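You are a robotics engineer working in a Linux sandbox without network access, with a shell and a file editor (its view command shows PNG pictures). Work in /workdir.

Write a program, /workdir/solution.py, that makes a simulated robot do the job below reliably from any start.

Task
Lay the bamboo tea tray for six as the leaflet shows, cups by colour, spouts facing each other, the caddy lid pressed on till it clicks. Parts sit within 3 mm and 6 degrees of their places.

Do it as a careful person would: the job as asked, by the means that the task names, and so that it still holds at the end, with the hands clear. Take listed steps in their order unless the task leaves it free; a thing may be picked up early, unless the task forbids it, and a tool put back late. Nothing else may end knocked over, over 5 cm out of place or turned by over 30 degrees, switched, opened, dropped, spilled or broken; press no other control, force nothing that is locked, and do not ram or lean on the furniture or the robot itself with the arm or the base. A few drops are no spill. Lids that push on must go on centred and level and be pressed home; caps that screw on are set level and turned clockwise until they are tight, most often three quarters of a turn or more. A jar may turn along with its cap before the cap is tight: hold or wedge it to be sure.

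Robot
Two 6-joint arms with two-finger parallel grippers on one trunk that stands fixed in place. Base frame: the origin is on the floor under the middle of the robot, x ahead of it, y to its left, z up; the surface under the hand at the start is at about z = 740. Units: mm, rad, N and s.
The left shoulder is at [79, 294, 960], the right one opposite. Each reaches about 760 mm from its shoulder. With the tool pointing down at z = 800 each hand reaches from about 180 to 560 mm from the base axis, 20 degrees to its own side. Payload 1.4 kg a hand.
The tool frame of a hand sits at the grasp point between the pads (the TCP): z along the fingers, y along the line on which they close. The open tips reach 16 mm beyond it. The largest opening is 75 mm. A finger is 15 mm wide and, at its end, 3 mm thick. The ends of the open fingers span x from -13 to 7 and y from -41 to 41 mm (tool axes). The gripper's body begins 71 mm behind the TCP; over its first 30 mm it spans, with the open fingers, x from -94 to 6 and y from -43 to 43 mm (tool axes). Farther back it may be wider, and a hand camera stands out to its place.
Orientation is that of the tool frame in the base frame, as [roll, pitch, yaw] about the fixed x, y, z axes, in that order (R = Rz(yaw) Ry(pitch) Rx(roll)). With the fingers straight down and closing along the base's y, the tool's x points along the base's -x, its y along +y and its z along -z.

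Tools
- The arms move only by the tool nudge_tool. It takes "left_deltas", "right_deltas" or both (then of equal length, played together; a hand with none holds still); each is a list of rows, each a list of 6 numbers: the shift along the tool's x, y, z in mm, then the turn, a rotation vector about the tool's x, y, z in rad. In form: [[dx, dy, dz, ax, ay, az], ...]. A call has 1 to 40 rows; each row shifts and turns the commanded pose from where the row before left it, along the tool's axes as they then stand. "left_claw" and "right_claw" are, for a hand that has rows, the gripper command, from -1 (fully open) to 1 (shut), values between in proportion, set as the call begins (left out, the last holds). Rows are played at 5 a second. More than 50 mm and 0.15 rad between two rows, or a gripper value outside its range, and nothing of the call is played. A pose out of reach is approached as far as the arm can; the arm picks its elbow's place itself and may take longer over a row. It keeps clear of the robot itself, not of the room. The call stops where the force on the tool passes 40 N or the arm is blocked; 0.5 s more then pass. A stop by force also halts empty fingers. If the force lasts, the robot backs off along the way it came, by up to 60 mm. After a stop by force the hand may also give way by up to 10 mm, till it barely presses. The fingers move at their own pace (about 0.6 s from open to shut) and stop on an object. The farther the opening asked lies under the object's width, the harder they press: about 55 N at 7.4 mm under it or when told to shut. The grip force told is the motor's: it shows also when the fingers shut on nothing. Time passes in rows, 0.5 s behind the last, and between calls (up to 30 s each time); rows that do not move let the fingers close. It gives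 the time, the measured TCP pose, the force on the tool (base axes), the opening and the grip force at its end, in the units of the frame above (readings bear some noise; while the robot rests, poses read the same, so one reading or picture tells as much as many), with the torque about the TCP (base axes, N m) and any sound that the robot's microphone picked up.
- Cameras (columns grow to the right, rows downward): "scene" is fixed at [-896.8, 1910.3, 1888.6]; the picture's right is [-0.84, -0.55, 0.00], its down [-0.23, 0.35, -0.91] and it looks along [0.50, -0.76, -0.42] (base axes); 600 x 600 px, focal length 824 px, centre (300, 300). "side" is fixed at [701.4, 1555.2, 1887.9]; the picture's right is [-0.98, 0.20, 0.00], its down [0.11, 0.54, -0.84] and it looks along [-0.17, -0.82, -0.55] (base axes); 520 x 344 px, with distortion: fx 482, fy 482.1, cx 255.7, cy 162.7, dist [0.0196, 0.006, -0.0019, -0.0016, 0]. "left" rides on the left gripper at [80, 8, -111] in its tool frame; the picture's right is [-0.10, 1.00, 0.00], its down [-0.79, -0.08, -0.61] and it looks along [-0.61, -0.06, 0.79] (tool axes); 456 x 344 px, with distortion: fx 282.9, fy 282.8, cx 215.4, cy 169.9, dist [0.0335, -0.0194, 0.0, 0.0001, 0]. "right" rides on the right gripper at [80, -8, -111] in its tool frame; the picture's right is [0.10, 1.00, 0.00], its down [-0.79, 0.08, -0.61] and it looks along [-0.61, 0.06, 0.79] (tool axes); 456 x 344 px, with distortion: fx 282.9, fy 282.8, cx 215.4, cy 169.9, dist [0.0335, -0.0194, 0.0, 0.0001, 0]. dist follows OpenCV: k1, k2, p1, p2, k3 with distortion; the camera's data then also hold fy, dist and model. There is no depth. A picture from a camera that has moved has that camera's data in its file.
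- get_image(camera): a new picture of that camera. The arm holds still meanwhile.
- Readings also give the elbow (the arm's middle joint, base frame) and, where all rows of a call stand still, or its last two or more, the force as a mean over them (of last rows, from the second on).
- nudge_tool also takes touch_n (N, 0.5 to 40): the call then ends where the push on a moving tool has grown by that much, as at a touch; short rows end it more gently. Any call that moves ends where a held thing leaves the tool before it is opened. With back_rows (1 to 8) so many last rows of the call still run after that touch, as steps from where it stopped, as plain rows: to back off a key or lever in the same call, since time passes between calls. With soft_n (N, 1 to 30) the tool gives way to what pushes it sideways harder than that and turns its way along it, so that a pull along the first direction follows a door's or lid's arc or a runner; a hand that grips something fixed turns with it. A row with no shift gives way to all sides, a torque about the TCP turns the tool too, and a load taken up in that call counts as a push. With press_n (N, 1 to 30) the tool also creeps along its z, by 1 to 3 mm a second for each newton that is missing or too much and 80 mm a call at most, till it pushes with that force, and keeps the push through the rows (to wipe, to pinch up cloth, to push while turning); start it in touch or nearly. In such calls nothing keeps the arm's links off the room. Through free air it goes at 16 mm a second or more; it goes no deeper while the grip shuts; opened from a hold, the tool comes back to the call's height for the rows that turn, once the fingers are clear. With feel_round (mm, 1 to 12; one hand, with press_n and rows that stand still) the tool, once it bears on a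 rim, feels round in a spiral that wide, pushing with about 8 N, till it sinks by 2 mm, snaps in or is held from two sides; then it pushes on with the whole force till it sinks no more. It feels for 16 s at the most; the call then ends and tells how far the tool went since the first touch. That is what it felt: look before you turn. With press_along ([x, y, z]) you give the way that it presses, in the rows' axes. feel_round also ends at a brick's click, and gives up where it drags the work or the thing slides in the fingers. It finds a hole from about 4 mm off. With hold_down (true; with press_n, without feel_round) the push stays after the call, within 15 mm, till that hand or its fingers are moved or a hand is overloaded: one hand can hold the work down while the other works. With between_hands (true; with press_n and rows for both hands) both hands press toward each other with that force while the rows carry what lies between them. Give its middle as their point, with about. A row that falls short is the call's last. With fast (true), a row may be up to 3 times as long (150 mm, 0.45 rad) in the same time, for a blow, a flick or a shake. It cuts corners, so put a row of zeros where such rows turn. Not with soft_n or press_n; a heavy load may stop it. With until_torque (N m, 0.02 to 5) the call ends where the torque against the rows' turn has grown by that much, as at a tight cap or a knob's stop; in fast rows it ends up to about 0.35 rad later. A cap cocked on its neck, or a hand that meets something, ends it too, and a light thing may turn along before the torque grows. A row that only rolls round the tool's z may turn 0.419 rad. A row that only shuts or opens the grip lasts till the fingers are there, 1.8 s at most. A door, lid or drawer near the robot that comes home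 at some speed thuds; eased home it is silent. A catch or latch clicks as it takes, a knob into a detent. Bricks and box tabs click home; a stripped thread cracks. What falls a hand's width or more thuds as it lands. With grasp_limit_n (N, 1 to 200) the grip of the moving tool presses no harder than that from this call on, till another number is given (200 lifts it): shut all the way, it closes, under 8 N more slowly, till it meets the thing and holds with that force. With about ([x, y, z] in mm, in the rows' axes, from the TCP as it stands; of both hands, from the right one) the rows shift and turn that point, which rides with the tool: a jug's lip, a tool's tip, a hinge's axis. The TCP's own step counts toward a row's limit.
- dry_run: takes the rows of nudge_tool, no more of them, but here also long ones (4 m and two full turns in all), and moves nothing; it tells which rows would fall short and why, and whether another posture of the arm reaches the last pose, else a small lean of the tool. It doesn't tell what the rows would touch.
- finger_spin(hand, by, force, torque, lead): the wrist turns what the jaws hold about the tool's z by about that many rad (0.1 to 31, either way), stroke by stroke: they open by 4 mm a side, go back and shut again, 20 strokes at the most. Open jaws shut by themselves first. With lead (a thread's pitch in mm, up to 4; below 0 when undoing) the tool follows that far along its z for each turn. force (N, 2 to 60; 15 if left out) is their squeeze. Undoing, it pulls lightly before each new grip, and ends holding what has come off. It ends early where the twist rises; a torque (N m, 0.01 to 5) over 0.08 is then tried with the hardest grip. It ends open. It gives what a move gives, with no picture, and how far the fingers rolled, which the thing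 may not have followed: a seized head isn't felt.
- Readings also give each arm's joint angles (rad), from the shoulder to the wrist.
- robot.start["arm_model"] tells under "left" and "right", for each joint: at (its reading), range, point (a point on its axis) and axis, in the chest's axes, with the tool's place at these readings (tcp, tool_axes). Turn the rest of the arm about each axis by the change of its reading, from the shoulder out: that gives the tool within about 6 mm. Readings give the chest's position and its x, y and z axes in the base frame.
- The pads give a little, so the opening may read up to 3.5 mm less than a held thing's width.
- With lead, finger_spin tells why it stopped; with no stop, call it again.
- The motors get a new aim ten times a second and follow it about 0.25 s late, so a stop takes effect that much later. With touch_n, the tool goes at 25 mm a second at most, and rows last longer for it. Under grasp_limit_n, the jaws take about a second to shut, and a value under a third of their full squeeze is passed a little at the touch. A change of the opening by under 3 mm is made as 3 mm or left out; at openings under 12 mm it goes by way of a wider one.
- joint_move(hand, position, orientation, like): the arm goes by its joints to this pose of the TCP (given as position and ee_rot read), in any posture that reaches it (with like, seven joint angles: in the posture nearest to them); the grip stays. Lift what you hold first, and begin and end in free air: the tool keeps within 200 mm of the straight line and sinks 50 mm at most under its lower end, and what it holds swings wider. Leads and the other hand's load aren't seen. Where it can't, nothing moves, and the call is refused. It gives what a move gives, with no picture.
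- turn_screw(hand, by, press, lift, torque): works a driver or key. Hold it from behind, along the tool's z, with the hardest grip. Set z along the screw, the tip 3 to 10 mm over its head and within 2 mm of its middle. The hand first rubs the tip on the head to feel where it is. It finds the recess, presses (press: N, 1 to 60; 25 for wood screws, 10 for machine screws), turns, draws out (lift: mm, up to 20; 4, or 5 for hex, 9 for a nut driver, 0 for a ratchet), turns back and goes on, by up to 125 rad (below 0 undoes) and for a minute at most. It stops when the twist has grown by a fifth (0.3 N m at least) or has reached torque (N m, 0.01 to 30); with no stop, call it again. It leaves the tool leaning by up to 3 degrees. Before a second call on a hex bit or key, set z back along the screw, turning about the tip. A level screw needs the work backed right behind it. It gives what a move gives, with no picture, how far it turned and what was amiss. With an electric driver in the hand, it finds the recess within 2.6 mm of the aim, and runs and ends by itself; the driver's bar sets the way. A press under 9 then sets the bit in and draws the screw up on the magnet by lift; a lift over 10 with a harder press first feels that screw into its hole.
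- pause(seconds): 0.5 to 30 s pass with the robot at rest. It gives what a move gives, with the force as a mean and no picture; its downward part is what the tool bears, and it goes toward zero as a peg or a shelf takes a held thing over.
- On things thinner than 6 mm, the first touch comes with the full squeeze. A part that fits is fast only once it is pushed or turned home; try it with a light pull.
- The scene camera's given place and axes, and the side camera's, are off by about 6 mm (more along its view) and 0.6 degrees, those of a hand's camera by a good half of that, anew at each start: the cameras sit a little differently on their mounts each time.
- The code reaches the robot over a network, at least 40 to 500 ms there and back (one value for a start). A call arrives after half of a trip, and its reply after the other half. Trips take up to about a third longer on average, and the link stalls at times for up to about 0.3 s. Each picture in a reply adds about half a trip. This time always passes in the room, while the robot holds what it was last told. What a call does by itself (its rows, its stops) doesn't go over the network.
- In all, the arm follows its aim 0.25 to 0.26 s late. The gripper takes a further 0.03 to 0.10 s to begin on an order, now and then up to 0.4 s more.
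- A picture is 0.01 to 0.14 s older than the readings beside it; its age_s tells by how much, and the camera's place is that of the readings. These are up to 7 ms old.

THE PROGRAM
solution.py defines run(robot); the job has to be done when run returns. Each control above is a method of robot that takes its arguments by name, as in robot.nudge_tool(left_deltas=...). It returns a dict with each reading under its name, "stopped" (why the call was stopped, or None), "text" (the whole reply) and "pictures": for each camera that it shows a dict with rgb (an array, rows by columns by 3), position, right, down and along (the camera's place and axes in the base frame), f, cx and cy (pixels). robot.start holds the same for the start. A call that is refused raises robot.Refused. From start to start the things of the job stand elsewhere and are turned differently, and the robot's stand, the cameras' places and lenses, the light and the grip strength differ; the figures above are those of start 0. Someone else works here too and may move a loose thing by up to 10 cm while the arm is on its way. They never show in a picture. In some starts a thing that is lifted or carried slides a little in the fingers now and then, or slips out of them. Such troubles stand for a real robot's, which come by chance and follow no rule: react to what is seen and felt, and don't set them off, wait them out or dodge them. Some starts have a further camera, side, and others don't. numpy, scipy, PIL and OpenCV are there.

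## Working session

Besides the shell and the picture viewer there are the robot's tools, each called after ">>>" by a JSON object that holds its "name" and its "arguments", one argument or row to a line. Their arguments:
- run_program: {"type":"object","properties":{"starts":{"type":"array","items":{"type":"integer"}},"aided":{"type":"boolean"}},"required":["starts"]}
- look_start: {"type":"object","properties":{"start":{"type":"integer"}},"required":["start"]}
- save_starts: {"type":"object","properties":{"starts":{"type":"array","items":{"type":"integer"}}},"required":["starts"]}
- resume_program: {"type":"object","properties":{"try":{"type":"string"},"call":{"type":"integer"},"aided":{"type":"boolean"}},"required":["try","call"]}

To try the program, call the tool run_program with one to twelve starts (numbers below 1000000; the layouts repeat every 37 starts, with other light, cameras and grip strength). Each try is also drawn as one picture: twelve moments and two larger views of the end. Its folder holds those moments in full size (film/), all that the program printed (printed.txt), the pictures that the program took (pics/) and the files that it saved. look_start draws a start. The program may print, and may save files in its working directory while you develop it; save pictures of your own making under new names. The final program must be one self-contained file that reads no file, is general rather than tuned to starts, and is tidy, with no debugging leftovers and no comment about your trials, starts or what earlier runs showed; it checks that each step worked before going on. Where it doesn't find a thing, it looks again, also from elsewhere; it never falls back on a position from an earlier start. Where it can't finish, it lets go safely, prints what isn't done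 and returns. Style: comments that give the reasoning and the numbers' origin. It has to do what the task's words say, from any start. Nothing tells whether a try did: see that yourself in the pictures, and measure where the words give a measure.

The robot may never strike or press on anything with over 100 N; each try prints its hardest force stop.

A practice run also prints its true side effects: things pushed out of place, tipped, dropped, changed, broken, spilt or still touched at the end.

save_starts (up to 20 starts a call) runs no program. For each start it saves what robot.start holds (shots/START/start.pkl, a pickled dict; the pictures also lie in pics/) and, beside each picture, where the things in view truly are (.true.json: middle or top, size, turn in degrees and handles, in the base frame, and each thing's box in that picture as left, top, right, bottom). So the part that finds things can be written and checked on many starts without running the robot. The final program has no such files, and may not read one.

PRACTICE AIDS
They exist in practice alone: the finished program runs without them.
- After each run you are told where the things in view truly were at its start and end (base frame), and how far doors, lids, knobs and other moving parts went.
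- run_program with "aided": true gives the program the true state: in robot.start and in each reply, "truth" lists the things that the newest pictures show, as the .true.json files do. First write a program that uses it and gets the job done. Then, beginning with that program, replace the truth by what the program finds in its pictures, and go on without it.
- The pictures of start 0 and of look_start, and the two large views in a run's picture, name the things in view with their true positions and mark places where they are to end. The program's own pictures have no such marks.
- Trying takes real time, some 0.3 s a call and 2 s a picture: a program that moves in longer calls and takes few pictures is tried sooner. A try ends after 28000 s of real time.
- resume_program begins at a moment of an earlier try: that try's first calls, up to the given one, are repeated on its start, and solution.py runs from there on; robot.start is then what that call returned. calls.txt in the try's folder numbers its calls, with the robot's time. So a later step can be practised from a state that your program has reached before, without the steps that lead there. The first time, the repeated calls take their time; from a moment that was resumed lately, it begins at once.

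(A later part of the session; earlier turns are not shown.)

```bash
cd /workdir && ls && wc -l src/*.py && cat build.sh
```

```text
__pycache__
a18.py
base.py
build.sh
bundle.py
c0.pkl
cal.pkl
d1.pkl
d2.pkl
d3.pkl
d4.pkl
d5.pkl
d6.pkl
d7.pkl
devdrv.py
dv.py
e1.py
e2.py
e3.py
e4.py
e5.py
e6.py
e7.py
e8.py
e9.py
ev.py
ex16.py
ex18.py
found.pkl
found0.pkl
found1.pkl
h2.py
h2_0.pkl
h2_1.pkl
h3.py
hs.py
kin.py
lf.py
lib.py
mksnap.py
mont.py
o0.txt
o1.txt
old_35.py
ortho.py
pics
rep.py
runs
shapes.pkl
shapes0.py
shots
smoke.py
snap.py
solution.py
src
src_ctx3
src_ctx4
src_ctx5
src_ctx6
start0
t1.py
t2.py
t3.py
t4.py
t5.py
tr.py
u1.py
u10.py
u11.py
u12.py
u13.py
u14.py
u2.py
u3.py
u4.py
u5.py
u6.py
u7.py
u8.py
u9.py
v
w1.py
w10.py
w11.py
w12.py
w13.py
w14.py
w15.py
w16.py
w17.py
w2.py
w3.py
w4.py
w5.py
w6.py
w7.py
w8.py
w9.py
x0.pkl
x1.py
x2.py
x3.py
x4.py
x5.py
x6.py
x7.py
x8.py
x9.py
y1.py
y2.py
y3.py
y4.py
z1.py
z2.py
z3.py
z4.py
z5.py
z6.py
z7.py
   118 src/10_geometry.py
   266 src/20_arm.py
   230 src/30_shapes.py
    66 src/35_parts.py
   240 src/40_seeing.py
   114 src/50_calibrating.py
   259 src/55_finding.py
   117 src/60_room.py
   218 src/65_planning.py
   263 src/70_watching.py
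   230 src/80_handling.py
   164 src/90_job.py
  2285 total
#!/bin/bash
# build.sh [extra.py]: development build; build.sh final: the plain program
cd /workdir
if [ "$1" = final ]; then cat src/*.py > solution.py; else cat src/*.py devdrv.py $1 > solution.py; fi
python3 -m py_compile solution.py && wc -l solution.py
```

```bash
cd /workdir && cat src/00*.py src/10*.py src/20*.py
```

```text
import contextlib
import functools
import itertools
import math
from collections import namedtuple

import cv2
import numpy as np

# ---------------------------------------------------------------------------
# Geometry. Poses are 4x4 matrices in the base frame; units are mm and rad.
# ---------------------------------------------------------------------------

TABLE = 740.0
UP = np.array([0.0, 0.0, 1.0])


def rot(vector):
    return cv2.Rodrigues(np.asarray(vector, float))[0]


def turn_of(matrix):
    """Rotation vector of a rotation matrix (exact for small turns too)."""
    sine = 0.5 * np.array([matrix[2, 1] - matrix[1, 2], matrix[0, 2] - matrix[2, 0],
                           matrix[1, 0] - matrix[0, 1]])
    size = np.linalg.norm(sine)
    angle = math.atan2(size, 0.5 * (np.trace(matrix) - 1))
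    if angle > 3.0:
        return cv2.Rodrigues(np.ascontiguousarray(matrix))[0].ravel()
    return sine * (angle / size if size > 1e-12 else 1.0)


def rpy(roll, pitch, yaw):
    return rot([0, 0, yaw]) @ rot([0, pitch, 0]) @ rot([roll, 0, 0])


def pose(place=(0, 0, 0), axes=None):
    result = np.eye(4)
    result[:3, 3] = place
    if axes is not None:
        result[:3, :3] = axes
    return result


def upright(place, yaw=0.0):
    return pose(place, rot([0, 0, yaw]))


def inverse(a):
    return pose(-a[:3, 3] @ a[:3, :3], a[:3, :3].T)


def apply(a, points):
    return np.asarray(points, float) @ a[:3, :3].T + a[:3, 3]


def shifted(a, shift):
    return pose(a[:3, 3] + shift, a[:3, :3])


def about(point, turn):
    """A turn about a point."""
    return pose(point, rot(turn)) @ pose(-np.asarray(point))


def blend(a, b, share):
    turn = turn_of(a[:3, :3].T @ b[:3, :3])
    return pose(a[:3, 3] + share * (b[:3, 3] - a[:3, 3]), a[:3, :3] @ rot(share * turn))


def yaw_of(a):
    return math.atan2(a[1, 0], a[0, 0])


def lean_of(a):
    return math.acos(max(-1.0, min(1.0, a[2, 2])))


def wrap(angle):
    return (angle + math.pi) % (2 * math.pi) - math.pi


def flat_distance(a, b):
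    return math.hypot(a[0, 3] - b[0, 3], a[1, 3] - b[1, 3])


def tool_pose(place, heading, tilt):
    """Fingers down, the camera looking along `heading`, tips tilted forward by `tilt`."""
    return pose(place, rpy(0, -tilt, heading) @ np.diag([-1.0, 1.0, -1.0]))


def heading_of(tool):
    return math.atan2(-tool[0, 1], tool[1, 1])


def tilt_of(tool):
    heading = heading_of(tool)
    return math.atan2(tool[0, 2] * math.cos(heading) + tool[1, 2] * math.sin(heading), -tool[2, 2])


def circle(count):
    angles = np.arange(count) * 2 * math.pi / count
    return np.stack([np.cos(angles), np.sin(angles), 0 * angles], 1)


class Unknown:
    """A vector that is estimated from pictures, with its prior mean and spread."""

    def __init__(self, spread):
        self.spread = np.array(spread, float)
        self.value = np.zeros(len(spread))
        self.mean = np.zeros(len(spread))


class Trouble(Exception):
    """A step did not go as planned; the caller looks again and retries."""


# ---------------------------------------------------------------------------
# The arms. Joint vectors are (azimuth, shoulder, elbow, pitch, side, roll).
# ---------------------------------------------------------------------------

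# Link lengths, from robot.start["arm_model"].
SHOULDER_OUT, UPPER_ARM, FOREARM, WRIST_LINK, FOREARM_KINK = 20.0, 264.0, 252.2, 74.0, 0.24
WRIST_IN_TOOL = np.array([-44.0, 0.0, -166.3])
# The joints' ranges, less a margin for their zero errors and for friction.
JOINT_LOW = np.array([-2.0, -1.0, 0.58, -1.40, -1.30, -1.90])
JOINT_HIGH = np.array([2.0, 1.9, 2.90, 1.44, 1.30, 1.90])
# The azimuth has this much play to either side of its reading (seen in pictures).
BACKLASH = 0.0028
# How far a joint's command leads before friction lets it move, measured with
# slow steps to and fro. The shoulder's share grows with the load on it.
FRICTION = np.array([0.0030 + BACKLASH, 0.0155, 0.0080, 0.0065, 0.0065, 0.0065])
TURNING = 0.001  # a joint's lead changes sides while its goal turns back by twice this
# After this long a way in one direction a joint trails its command evenly; it then ends within 0.6 mm.
RUN_UP = np.array([0.009, 0.015, 0.009, 0.008, 0, 0])
# N mm for a radian between command and joint, from the force read while pressing on something firm.
STIFFNESS = np.array([80, 80, 80, 10, 10, 10]) * 1000.0
# What the readings leave out, as means and spreads over calibrations of both arms:
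# six zero errors, the sag of shoulder, elbow and wrist, the base's shift and lean.
ERROR_MEAN = np.array([0, 0.008, -0.003, 0.016, 0.004, 0, 0.004, 0.035, 0.011, -0.008, -2.2, 0, -2.6, 0, -0.0145])
ERROR_SPREAD = [0.003, 0.007, 0.003, 0.035, 0.025, 0.045, 0.004, 0.018, 0.003, 0.003, 1, 1.5, 1.5, 0.003, 0.006]
OPENING = 75.0
ORIGIN = np.zeros(3)


class Arm:
    """One arm: its kinematics, their calibration, and moves that allow for friction."""

    def __init__(self, robot, name):
        self.robot, self.name = robot, name
        self.sign = 1 if name == "left" else -1
        self.base = np.array([60.0, 300.0 * self.sign, 960.0])
        # The camera's place in the tool frame, as the robot reports it.
        self.told_mount = pose([80.4, 7.9 * self.sign, -110.75 - 0.85 * self.sign],
                               rpy(-0.6587, 0, math.pi / 2 + 0.0976 * self.sign))
        self.mount_error = Unknown([3.0, 2.5, 3.5, 0.004, 0.004, 0.004])
        self.joint_error = Unknown(ERROR_SPREAD)
        self.local_error = np.zeros(9)  # what the latest picture added to these: six joint errors and a shift
        self.park = tool_pose([270, 370 * self.sign, 960], 0, 0.1)  # out of the other arm's way, clear of the wall
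        self.holds = None
        self.table_colour = None  # as this hand's camera renders it
        self.heard = ""
        self.take_reading(robot.start, None)
        self.start_afresh()

    def forward(self, q):
        azimuth, shoulder, elbow, pitch, side, roll = q
        upper = math.pi / 2 - shoulder
        fore = upper - elbow + FOREARM_KINK
        tilt = math.pi - shoulder - elbow - pitch
        out = (SHOULDER_OUT + UPPER_ARM * math.cos(upper) + FOREARM * math.cos(fore)
               + WRIST_LINK * math.sin(tilt))
        up = UPPER_ARM * math.sin(upper) + FOREARM * math.sin(fore) - WRIST_LINK * math.cos(tilt)
        axes = (rot([0, 0, azimuth]) @ rot([0, -tilt, 0]) @ rot([side, 0, 0])
                @ rot([0, 0, -roll])) * [-1, 1, -1]
        wrist = self.base + [out * math.cos(azimuth), out * math.sin(azimuth), up]
        return pose(wrist - axes @ WRIST_IN_TOOL, axes)

    def joints(self, tool):
        """Inverse kinematics; beyond the reach the elbow comes out straight."""
        x, y, z = tool[:3, 3] + tool[:3, :3] @ WRIST_IN_TOOL - self.base
        azimuth = math.atan2(y, x)
        cos, sin = math.cos(azimuth), math.sin(azimuth)
        (bx, by, bz), (fx, fy, fz) = tool[:3, 0], tool[:3, 2]
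        side = math.asin(max(-1.0, min(1.0, fy * cos - fx * sin)))
        tilt = math.atan2(fx * cos + fy * sin, -fz)
        out = math.hypot(x, y) - WRIST_LINK * math.sin(tilt) - SHOULDER_OUT
        up = z + WRIST_LINK * math.cos(tilt)
        bend = math.acos(max(-1.0, min(1.0, (out * out + up * up - UPPER_ARM ** 2 - FOREARM ** 2)
                                       / (2 * UPPER_ARM * FOREARM))))
        shoulder = math.pi / 2 - math.atan2(up, out) - math.atan2(
            FOREARM * math.sin(bend), UPPER_ARM + FOREARM * math.cos(bend))
        elbow = bend + FOREARM_KINK
        ahead = -(bx * cos + by * sin) * math.cos(tilt) - bz * math.sin(tilt)
        roll = math.atan2((by * cos - bx * sin) / max(math.cos(side), 1e-6), ahead)
        return np.array([azimuth, shoulder, elbow, math.pi - tilt - shoulder - elbow, side, roll])

    def reaches(self, tool, margin=0.0):
        q = self.joints(inverse(self.footing()) @ tool)
        return bool(np.all(q > JOINT_LOW + margin) and np.all(q < JOINT_HIGH - margin))

    def error_at(self, q):
        """True joint angles minus read ones: zero errors, and sag in step with the weight's lever."""
        error = ERROR_MEAN + self.joint_error.value
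        fore = math.sin(q[1] + q[2] - FOREARM_KINK)
        hand = math.sin(q[1] + q[2] + q[3])
        loads = [math.sin(q[1]) + 0.6 * fore + 0.2 * hand - 1.0, fore + 0.3 * hand - 1.0,
                 hand - 0.3, math.sin(q[4])]
        return error[:6] + np.concatenate([[-0.3 * error[4]], error[6:10] * loads, [0]])

    def footing(self):
        """The error of the arm's base. The wrist's zero errors hardly move the tips of
        a hand in its usual posture: each comes with a shift that makes up for it."""
        error = ERROR_MEAN + self.joint_error.value
        lean = rot([error[13], error[14], 0])
        shift = error[10:13] + [229 * error[3], -43 * error[4] - 25 * error[5], 0]
        return pose(self.base + shift - lean @ self.base, lean)

    def mount(self):
        error = self.mount_error.value
        return pose(self.told_mount[:3, 3] + error[:3], rot(error[3:]) @ self.told_mount[:3, :3])

    def tool_at(self, q, local_error=None):
        error = self.local_error if local_error is None else local_error
        return shifted(self.footing() @ self.forward(q + self.error_at(q) + error[:6]), error[6:])

    def tool(self):
        """Where the tool truly is, as far as is known."""
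        return self.tool_at(self.q)

    def reading_for(self, tool):
        true = self.joints(inverse(self.footing()) @ shifted(tool, -self.local_error[6:])) - self.local_error[:6]
        return true - self.error_at(true - self.error_at(true))

    def take_reading(self, reply, came_from):
        """Note a reply; within its play the azimuth stays toward where it `came_from`."""
        self.q = self.joints(pose(reply[self.name + "_position"], rpy(*reply[self.name + "_ee_rot"])))
        if came_from is not None:
            self.q[0] += np.clip(came_from - self.q[0], -BACKLASH, BACKLASH)
        self.width = reply[self.name + "_width"]
        self.force = np.array(reply[self.name + "_wrist_force"])

    def start_afresh(self):
        """The robot's commanded pose can't be read; at the start and after a stop it lies near the arm."""
        self.goal = self.trail = self.q  # the readings that the command is to bring about, and a little behind them
        self.command = self.forward(self.q)

    def lead(self, goal):
        """How far each joint's command has to lead this goal, toward the side to which it last turned."""
        self.trail = np.clip(self.trail, goal - TURNING, goal + TURNING)
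        load = [1, 0.6 + 0.7 * math.sin(max(goal[1], 0.0)), 1, 1, 1, 1]
        return FRICTION * load * (goal - self.trail) / TURNING

    def play(self, commands, **options):
        """Send commanded joint vectors as rows; False if the robot stopped early."""
        rows, azimuth = [], self.q[0]
        for command in commands:
            # Drawn along on a longer leash than the true one, this ends on the side the joint came from.
            azimuth = np.clip(azimuth, command[0] - 0.012, command[0] + 0.012)
            start, goal = self.command, self.forward(command)
            step = inverse(start) @ goal
            parts = 1 + int(max(np.linalg.norm(step[:3, 3]) / 49, np.linalg.norm(turn_of(step[:3, :3])) / 0.147))
            for between in [blend(start, goal, (i + 1) / parts) for i in range(parts - 1)] + [goal]:
                step, self.command = inverse(self.command) @ between, between
                rows.append([*step[:3, 3].tolist(), *turn_of(step[:3, :3]).tolist()])
        return all(self.send(rows[first:first + 40], azimuth, **options) for first in range(0, len(rows), 40))

    def send(self, rows, came_from, claw=None, **options):
        if claw is not None:
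            options[self.name + "_claw"] = claw
        try:
            reply = self.robot.nudge_tool(**{self.name + "_deltas": rows}, **options)
        except self.robot.Refused:
            self.start_afresh()
            return False
        self.take_reading(reply, came_from)
        self.heard = reply["text"]
        completed = not reply["stopped"] and "out of reach" not in reply["text"]
        if not completed:
            self.start_afresh()
        return completed

    def follow(self, goals, **options):
        """Move through these joint readings, one row each; False if the robot stopped early."""
        self.goal = goals[-1]
        return self.play([goal + self.lead(goal) for goal in goals], **options)

    def learn(self, point, turning):
        """After a free move, put what the arm has missed its goal by down to the command.

        Of a small miss only half is taken, as joints that stick and slip scatter by about a millimetre."""
        reached, meant = self.forward(self.q), self.forward(self.goal)
        miss, turn = apply(reached, point) - apply(meant, point), turn_of(meant[:3, :3].T @ reached[:3, :3])
        if turning and np.linalg.norm(turn) > 0.015:  # less is within the wrist's friction
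            self.command = self.command @ about(point, 0.7 * turn)
        self.command = shifted(self.command, (1 - 1.5 / max(np.linalg.norm(miss), 3)) * miss)

    def steer(self, goals, **options):
        """Follow these goals through free air."""
        completed = self.follow(goals, **options)
        if completed:
            self.learn(self.foot(), turning=True)
        return completed

    def foot(self):
        """The middle of the held part's underside in the tool frame, or else the TCP."""
        return self.holds.pose(np.eye(4))[:3, 3] if self.holds else ORIGIN

    def aim(self):
        """Where the tool is meant to be."""
        return self.tool_at(self.goal)

    def line(self, start, goal, pace):
        """Joint readings for a straight move, at most `pace` mm a row and easing off at the end."""
        turn = np.linalg.norm(turn_of(start[:3, :3].T @ goal[:3, :3]))
        length = max(np.linalg.norm(goal[:3, 3] - start[:3, 3]), 320 * turn)
        return [self.reading_for(blend(start, goal, share)) for share in paced(length, pace)]

    def glide(self, goal, pace=40.0, **options):
        return self.steer(self.line(self.aim(), goal, pace), **options)

    def bringing(self, point, place):
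        """The readings that bring a point of the tool frame to a place, with side and roll left as they are.

        Joints that rest add no scatter of their own, so this is the way to make fine moves."""
        ways = np.array([[1, 0, 0, 0, 0, 0], [0, 1, 0, -1, 0, 0], [0, 0, 1, -1, 0, 0]])
        q = self.goal
        for _ in range(4):
            here, *moved = [apply(self.tool_at(q + 1e-4 * way), point) for way in (0, *ways)]
            step = np.linalg.solve((moved - here).T / 1e-4, place - here)
            q = np.clip(q + step @ ways, JOINT_LOW - 0.1, JOINT_HIGH + 0.05)
        if np.linalg.norm(apply(self.tool_at(q), point) - place) > 1:
            raise Trouble("a place is out of the " + self.name + " arm's reach")
        return q

    def hop(self, point, place):
        """Bring a point of the tool frame down to a place from about 10 mm above it.

        Joints that would hardly turn on that way stick where they happen to be. Taken back by
        a run-up first, they come in from the same side each time and follow small corrections."""
        goal = self.bringing(point, place)
        way = goal - self.bringing(point, place + 10 * UP)
        start = goal - np.where(way > 0.001, 1, -1) * np.maximum(np.abs(way), RUN_UP)
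        distance = np.linalg.norm(apply(self.tool_at(start), point) - apply(self.aim(), point))
        goals = [self.goal + share * (start - self.goal) for share in paced(distance, 14) + [1]]
        self.trail = np.concatenate([self.trail[:4], goal[4:]])  # side and roll rest best without a lead
        completed = self.follow(goals + [start + share * (goal - start) for share in (0.25, 0.5, 0.7, 0.85, 0.95, 1)])
        if completed:
            self.learn(point, turning=False)
        return completed

    def step(self, point, rise):
        """Move a point of the tool frame straight up or down by a few mm, where it may be in touch."""
        goal = self.bringing(point, apply(self.aim(), point) + rise * UP)
        return self.follow([self.goal + share * (goal - self.goal) for share in paced(abs(rise), 1.5 + abs(rise) / 5)])

    def push(self, point, force):
        """Press straight down with a point of the tool frame that already touches.

        Each joint's command leads by its share of the load over its stiffness. A command
        that only went down would push sideways too, as the wrist is far the softest."""
        heights = np.array([apply(self.forward(self.goal + 1e-4 * way), point)[2] for way in (0, *np.eye(6))])
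        command = self.goal - force * (heights[1:] - heights[0]) / 1e-4 / STIFFNESS
        return self.play([command, command])

    def grip(self, width, **options):
        """Set the fingers' opening with the arm's command at rest."""
        self.send([[0.0] * 6], self.q[0], claw_for(width), **options)


def paced(length, pace):
    """Shares of a way at the end of each row; a short last row lets the soft joints come to rest without overshoot."""
    rows = 1 + int(length / pace)
    shares = [(row + 1) / rows for row in range(rows)]
    if length / rows > 8:
        shares.insert(-1, 1 - 0.2 / rows)
    return shares


def claw_for(width):
    return float(np.clip(1 - 2 * width / OPENING, -1, 1))

cat: 'src/00*.py': No such file or directory
```

```bash
cd /workdir && cat src/30*.py src/35*.py
```

```text
# ---------------------------------------------------------------------------
# Shapes. Each tells which of its edges an eye can see (points and directions,
# in its own frame) and which points it hides from that eye.
# ---------------------------------------------------------------------------

def strokes(corners, spacing):
    """Points and directions along a polyline."""
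    points, directions = [], []
    for a, b in zip(corners, corners[1:]):
        length = np.linalg.norm(b - a)
        count = max(1, round(length / spacing))
        points.append(a + (np.arange(count)[:, None] + 0.5) / count * (b - a))
        directions.append(np.tile((b - a) / length, (count, 1)))
    return np.vstack(points), np.vstack(directions)


class Turned:
    """A body of revolution, with tubes for a spout or a handle.

    The profile lists (radius, height) from the middle of the bottom, up the
    outside and down the inside. `marks` are its corners that show as lines
    even against the body itself. A tube lists (x, height, radius)."""

    signed = False

    def __init__(self, profile, marks=(), tubes=()):
        self.profile, self.marks = np.array(profile, float), list(marks)
        self.tubes = [np.array(tube, float) for tube in tubes]
        step = np.diff(self.profile, axis=0)
        self.normals = step[:, ::-1] * [1, -1] / np.linalg.norm(step, axis=1)[:, None]
        self.radius, self.height = self.profile.max(0)
        self.extent = max([self.radius] + [(abs(t[:, 0]) + t[:, 2]).max() for t in self.tubes])
        self.middle = UP * self.height / 2
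        self.ball = math.hypot(self.extent, self.height / 2)
        beads = [strokes(tube, 4.0)[0] for tube in self.tubes]
        self.beads = np.vstack(beads) if beads else np.zeros((0, 3))
        # For keeping clear: rings (x, radius, height) that make up the top, the underside and the whole outside.
        r, z = self.profile.T
        wider = r[:, None] < r
        self.tops = np.array([(0, r[i], z[i]) for i in range(len(r)) if not (wider[i] & (z >= z[i] - 1)).any()]
                             + [(x, radius, height + radius) for x, height, radius in self.beads[::2]])
        self.undersides = np.array([(0, r[i], z[i]) for i in range(len(r)) if not (wider[i] & (z <= z[i])).any()]
                                   + [(x, radius, height - radius) for x, height, radius in self.beads[::2]])
        outside = self.profile[1:z.argmax() + 1]
        self.rings = np.array([(0, *ring) for ring in np.vstack([outside, strokes(outside, 12.0)[0]])]
                              + [(x, radius, height) for x, height, radius in self.beads[::2]])

    @functools.cache
    def plain(self):
        """The body without its tubes."""
        return Turned(self.profile, self.marks)

    def columns(self, there):
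        """Upright cylinders (x, y, top, radius) round the body in this pose."""
        lean = lean_of(there)
        x, radius, height = (self.tops if lean < 0.15 else self.rings).T
        middles = apply(there, np.column_stack([x, 0 * x, height]))
        return np.column_stack([middles + np.outer(radius * math.sin(lean), UP), radius])

    def balls(self, there):
        """Spheres (x, y, z, radius) whose lowest points lie on the body's underside in this pose."""
        lean = lean_of(there)
        x, radius, height = (self.undersides if lean < 0.15 else self.rings).T
        middles = apply(there, np.column_stack([x, 0 * x, height]))
        return np.column_stack([middles + np.outer(radius * (1 - math.sin(lean)), UP), radius])

    def lowest(self, there):
        balls = self.balls(there)
        return (balls[:, 2] - balls[:, 3]).min()

    def crossings(self, points, eye):
        """Where the lines from points (0) to the eye (1) cross the body; nan where they don't."""
        way = eye - points
        r0, z0 = self.profile[:-1].T
        dr, dz = np.diff(self.profile, axis=0).T
        dz = np.where(np.abs(dz) < 0.02, 0.02, dz)  # a flat face is taken as a very blunt cone
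        there = r0 + (points[:, 2:] - z0) * dr / dz
        growth = way[:, 2:] * dr / dz
        a = (way[:, :2] ** 2).sum(1)[:, None] - growth ** 2
        b = (way[:, :2] * points[:, :2]).sum(1)[:, None] - there * growth
        c = (points[:, :2] ** 2).sum(1)[:, None] - there ** 2
        with np.errstate(invalid="ignore", divide="ignore"):
            root = np.sqrt(b * b - a * c)
            roots = np.stack([(root - b) / a, (-root - b) / a])
            share = (points[:, 2:] + roots * way[:, 2:] - z0) / dz
            return np.hstack(np.where((share >= 0) & (share <= 1), roots, np.nan))

    def hides(self, points, eye):
        hidden = (np.abs(self.crossings(points, eye) - 0.5) < 0.5).any(1)
        if self.tubes:
            way = eye - points
            way /= np.linalg.norm(way, axis=1)[:, None]
            to_bead = self.beads[:, [0, 0, 1]] * [1, 0, 1] - points[:, None]
            along = np.maximum((to_bead * way[:, None]).sum(2), 0)
            hidden |= ((to_bead ** 2).sum(2) - along ** 2 < (0.9 * self.beads[:, 2]) ** 2).any(1)
        return hidden

    def edges(self, eye, spacing):
        (r, z), (nr, nz) = self.profile.T, self.normals.T
        out, bearing = max(math.hypot(eye[0], eye[1]), 1e-6), math.atan2(eye[1], eye[0])
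        lift = nz * (eye[2] - z[:-1]) - nr * r[:-1]  # a face is seen where nr * out * cos + lift > 0
        points, directions, outward, marked = [], [], [], []
        for i in range(1, len(r) - 1):
            ring = circle(max(10, int(2 * math.pi * r[i] / spacing)))
            seen = np.outer(ring[:, :2] @ eye[:2], nr[i - 1:i + 1]) + lift[i - 1:i + 1] > 0
            ring = ring[seen.any(1) if i in self.marks else seen[:, 0] != seen[:, 1]]
            normal = self.normals[i - 1] + self.normals[i]
            normal /= np.linalg.norm(normal)
            points.append(ring * r[i] + UP * z[i])
            directions.append(ring[:, [1, 0, 2]] * [-1, 1, 0])
            outward.append(ring * normal[0] + UP * normal[1])
            marked += [i in self.marks] * len(ring)
        for i in np.flatnonzero(np.abs(lift) < np.abs(nr) * out):
            half = math.acos(-lift[i] / (nr[i] * out))
            for angle in (bearing - half, bearing + half):
                spoke = np.array([math.cos(angle), math.sin(angle), 0])
                line, along = strokes(self.profile[i:i + 2] @ [spoke, UP], spacing)
                points.append(line)
                directions.append(along)
                outward.append(np.tile(spoke * nr[i] + UP * nz[i], (len(line), 1)))
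                marked += [False] * len(line)
        for tube in self.tubes:
            line, along = strokes(tube, spacing)
            middle, along = line[:, [0, 0, 1]] * [1, 0, 1], along[:, [0, 0, 1]] * [1, 0, 1]
            across = np.cross(along, eye - middle)
            across /= np.linalg.norm(across, axis=1)[:, None]
            for side in (across, -across):
                points.append(middle + side * line[:, 2:])
                directions.append(along)
                outward.append(side)
                marked += [False] * len(line)
        points, directions = np.vstack(points), np.vstack(directions)
        clear = points + 0.15 * np.vstack(outward)
        keep = ~self.hides(clear, eye) & (np.array(marked) | np.isnan(self.crossings(clear, eye)).all(1))
        return points[keep], directions[keep]


class Tray:
    """The tray; x runs to the leaflet's right and y to its far side.

    Its edges are signed: the brighter side lies to the left of their direction."""

    signed = True
    HALF = np.array([150.0, 138.0])
    RIM_WIDTH, RIM, DECK, FLOOR, SKIRT = 6.1, 24.9, 22.0, 16.2, 17.7
    # (x, y, radius) of the recesses: pot, pitcher, caddy, then the stands' middle and near row.
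    RECESSES = np.array([(-84, 82, 22.45), (30, 82, 19.45), (115, 102, 22.45),
                         (-92, -15, 18.45), (0, -15, 18.45), (92, -15, 18.45),
                         (-92, -97, 18.45), (0, -97, 18.45), (92, -97, 18.45)])
    HOLDER = (118.0, 44.0)
    middle, ball = UP * 12, 205.0

    def hides(self, points, eye):
        share = (self.RIM - points[:, 2:]) / (eye[2] - points[:, 2:])
        through = (points + share * (eye - points))[:, :2]
        return (points[:, 2] < self.FLOOR - 4) & (np.abs(through) < self.HALF).all(1)

    def edges(self, eye, spacing):
        pieces = []
        for normal in circle(4).round():
            along = np.cross(normal, UP)
            half, length = np.abs(normal[:2]) @ self.HALF, np.abs(along[:2]) @ self.HALF - 12
            # Of the dark rim's two walls the one turned to the eye shows its lower end.
            outer = normal * half + UP * (self.SKIRT if eye @ normal > half else self.RIM)
            inner = normal * (half - self.RIM_WIDTH) + UP * (
                self.DECK if eye @ normal < half - self.RIM_WIDTH else self.RIM)
            pieces.append(strokes([outer - length * along, outer + length * along], 2 * spacing))
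            pieces.append(strokes([inner + length * along, inner - length * along], 2 * spacing))
        for x, y, radius in self.RECESSES:
            ring = circle(max(12, int(2 * math.pi * radius / spacing)))
            view = eye - [x, y, self.DECK]
            facing = ring @ view / np.linalg.norm(view)
            # The far wall is a dark crescent; the floor is brighter than the deck.
            for part, height, way in ((ring[facing < -0.3], self.DECK, 1), (ring[facing < -0.3], self.FLOOR, -1),
                                      (ring[facing > 0.05], self.DECK, -1)):
                pieces.append((part * radius + [x, y, height], way * np.cross(part, UP)))
        return np.vstack([p for p, _ in pieces]), np.vstack([d for _, d in pieces])


class Fingers:
    """The black fingers as the hand's camera sees them, measured in its pictures.

    Rows are (x, y, z) in the tool frame, y counted from a finger's inner face."""

    signed = True
    BACK = np.array([(5.91, 2.87, 14), (5.81, 4.16, 7), (6.02, 5.3, 0), (5.07, 6.88, -6),
                     (7.78, 8.66, -20), (6.05, 17.08, -35), (6.71, 20.06, -44), (6, 24, -59)])
    FRONT = np.array([(-10.44, 0, 10), (-17.73, 0, 2), (-23.41, 0, -7), (-35.64, 1.19, -18),
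                      (-45.68, 1.73, -30), (-60.46, 3.51, -42), (-94, 0, -58)])
    TIP = np.array([(5, 0, 16.6), (5, 2.4, 16.6)])

    def __init__(self, width):
        self.width = width

    def placed(self, points, side):
        return (points + [0, self.width / 2, 0]) * [1, side, 1]

    def edges(self, eye, spacing):
        pieces = []
        for side in (1, -1):
            pieces.append(strokes(self.placed(self.BACK[:-1], side)[::side], 4.0))
            pieces.append(strokes(self.placed(self.TIP, side)[::side], 1.0))
            if self.width > 30:
                pieces.append(strokes(self.placed(self.FRONT[:-1], side)[::-side], 4.0))
        return np.vstack([p for p, _ in pieces]), np.vstack([d for _, d in pieces])

    def balls(self):
        """Spheres (x, y, z, radius) that cover both fingers."""
        balls = []
        for z in (15, 10, 3, -6, -17, -30, -44, -58):
            thickness = np.interp(-z, -self.BACK[:, 2], self.BACK[:, 1])
            front, radius = np.interp(-z, [-16, *-self.FRONT[:, 2]], [-5, *self.FRONT[:, 0]]), thickness / 2
            count = 2 + int((6 - front) / max(8, thickness))
            for share in np.linspace(0, 1, count):
                size = max(1.5, radius * (1 - 0.6 * share))  # the fingers thin out toward their front edge
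                balls += [(6 - size + share * (front - 6 + 2 * size), side * (self.width / 2 + size), z, size)
                          for side in (1, -1)]
        # Each finger is mounted on a plate as long as the gripper's body.
        balls += [(x, side * (self.width / 2 + 15), -64, 12) for x in range(-84, 0, 16) for side in (1, -1)]
        return np.array(balls)

    def slabs(self):
        """Convex slices that together fill both fingers."""
        levels = [np.vstack([self.TIP, (-4, 0, 15)])]
        for x, y, z in self.BACK[1:]:
            front = np.interp(-z, -self.FRONT[:, 2], self.FRONT[:, 0])
            levels.append(np.array([(x, y, z), (x, 0, z), (front, 0, z)]))
        return [self.placed(np.vstack(pair), side) for pair in zip(levels, levels[1:]) for side in (1, -1)]


# ---------------------------------------------------------------------------
# The tea set. Its sizes were fitted to its edges in close pictures from all sides.
# ---------------------------------------------------------------------------

TEAPOT = Turned([(0, 0), (20.2, 0), (20.4, 5), (24.6, 9.2), (28.8, 17.1), (29.4, 28), (29.8, 40.9), (28.6, 52.8),
                 (25, 61.9), (20.7, 61.3), (21, 54), (25, 35), (20, 10), (0, 8)], marks=[9],
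                tubes=[[(-28.1, 49.7, 3.5), (-44.6, 52.4, 3.5), (-51.1, 49.5, 3.5), (-54, 42.9, 3.4),
                        (-53.8, 32.1, 3.3), (-49.7, 26, 3.4), (-44.1, 24, 3.4), (-29.1, 21.5, 3.4)],
                       [(30, 28.8, 6), (42.9, 38.1, 5), (49.8, 55.3, 3.5)]])
INFUSER = Turned([(0, 0), (18.7, 0), (19.5, 42), (24.4, 42.6), (24.5, 44.3), (18.5, 44.3), (18, 1), (0, 1)],
                 marks=[4, 5])
TEAPOT_LID = Turned([(0, 0), (15.8, 0), (15.9, 7.4), (24.9, 7.4), (24.9, 9.8), (17.1, 14), (4.5, 17.1), (4.5, 20.1),
                     (7.4, 22.1), (7.3, 28.1), (5, 30.7), (0, 31.1)])
PITCHER = Turned([(0, 0), (17.5, 0), (17.5, 6.1), (24.7, 9.8), (26.8, 16.3), (26.8, 38), (27.1, 58), (24, 58),
                  (24, 18), (0, 10)], marks=[7],
                 tubes=[[(-25, 48.8, 2.7), (-38.8, 49.9, 2.8), (-45.4, 46.6, 2.8), (-46.1, 35.9, 3.1),
                         (-44.6, 27.2, 3.1), (-38.2, 23.1, 2.7), (-26, 22.2, 2.7)],
                        [(25.9, 40.1, 3.9), (38.8, 55.4, 3.2)]])
STRAINER = Turned([(0, 0), (15.9, 0), (20.8, 4), (22.7, 9), (28.1, 9), (28.4, 18.3), (27.4, 18.3), (27.4, 10.1),
                   (21.5, 10.1), (19.5, 4.1), (15, 1.1), (0, 1)], marks=[5])
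CADDY = Turned([(0, 0), (21, 0), (21.8, 33.5), (21.7, 45.7), (21.7, 54), (19.2, 54), (19.1, 63.8), (18.4, 63.8),
                (18.4, 2), (0, 2)], marks=[2, 3, 7])
CADDY_LID = Turned([(0, 0), (22.7, 0), (23, 13.1), (20.9, 14.5), (0, 14.5)])
BRUSH = Turned([(0, 0), (7.7, 0), (7.7, 42.7), (8.1, 43), (8.1, 49.4), (7.6, 49.7), (10.6, 70.8), (7.7, 80.6),
                (3.4, 84.4), (0, 85.9)], marks=[3, 4])
BRUSH_STAND = Turned([(0, 0), (23.8, 0), (23.8, 4.3), (13.7, 4.3), (13.8, 21.2), (9.7, 21.2), (9.7, 5), (0, 5)])
HOLDER = Turned([(0, 0), (12.45, 0), (12.45, 15.3), (8.55, 15.3), (8.55, 0.5), (0, 0.5)], marks=[3])
STAND = Turned([(0, 0), (17, 0), (17, 7), (28, 7.2), (28, 15.15), (27.3, 16), (15.6, 16), (13.9, 14.6), (13.9, 11.2),
                (0, 11.2)], marks=[4, 7, 8])
CUP = Turned([(0, 0), (11.6, 0), (12.4, 7.4), (17.8, 11.2), (22.5, 14), (23.5, 32.1), (25, 35.6), (23.4, 36.9),
              (22.3, 36), (21, 16), (14, 11), (0, 10)])

# Colours against the table's, as logarithms: red over green, blue over green, brightness.
# Means and spreads over pictures in different light.
COLOURS = {
    "table": ((0.0, 0.0, -0.05), (0.025, 0.04, 0.3)),
    "bamboo": ((0.08, -0.15, -0.1), (0.035, 0.07, 0.3)),
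    "walnut": ((0.08, 0.06, -0.75), (0.05, 0.065, 0.25)),
    "clay": ((0.26, 0.04, -0.6), (0.07, 0.06, 0.45)),
    "grey": ((-0.14, 0.18, -0.2), (0.03, 0.05, 0.45)),
    "green": ((-0.43, -0.02, -0.5), (0.12, 0.08, 0.35)),
    "blue": ((-0.32, 0.55, -0.66), (0.14, 0.15, 0.35)),
    "red": ((0.72, 0.0, -0.9), (0.17, 0.1, 0.4)),
    "gold": ((0.08, -0.53, -0.35), (0.07, 0.13, 0.35)),
}

# discs: level cuts (height, radius) through the part that show its colour from any side.
# tips, width: how high above its foot the fingertips go, and how wide it is in the grip.
Kind = namedtuple("Kind", "shape colour count discs tips width")
KINDS = {
    "teapot": Kind(TEAPOT, "clay", 1, [(12, 26), (58, 25)], 28, 59.5),
    "infuser": Kind(INFUSER, "grey", 1, [(44, 24)], 38, 49),
    "teapot lid": Kind(TEAPOT_LID, "clay", 1, [(11, 25)], 19.5, 14.5),
    "pitcher": Kind(PITCHER, "grey", 1, [(12, 25), (57, 25)], 38, 54),
    "strainer": Kind(STRAINER, "grey", 1, [(15, 28)], 9.5, 56.5),
    "caddy": Kind(CADDY, "red", 1, [(2, 21), (63, 19)], 36, 43.5),
    "caddy lid": Kind(CADDY_LID, "gold", 1, [(8, 22)], 3.5, 45.5),
    "brush": Kind(BRUSH, "walnut", 1, [(21, 9)], 34, 18),
    "brush stand": Kind(BRUSH_STAND, "walnut", 1, [(4, 23)], 8, 27.5),
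    "stand": Kind(STAND, "walnut", 6, [(13, 28)], 7.3, 56),
    "green cup": Kind(CUP, "green", 2, [(14, 21), (35, 24)], 24, 50),
    "white cup": Kind(CUP, "grey", 2, [(14, 21), (35, 24)], 24, 50),
    "blue cup": Kind(CUP, "blue", 2, [(14, 21), (35, 24)], 24, 50),
}
```

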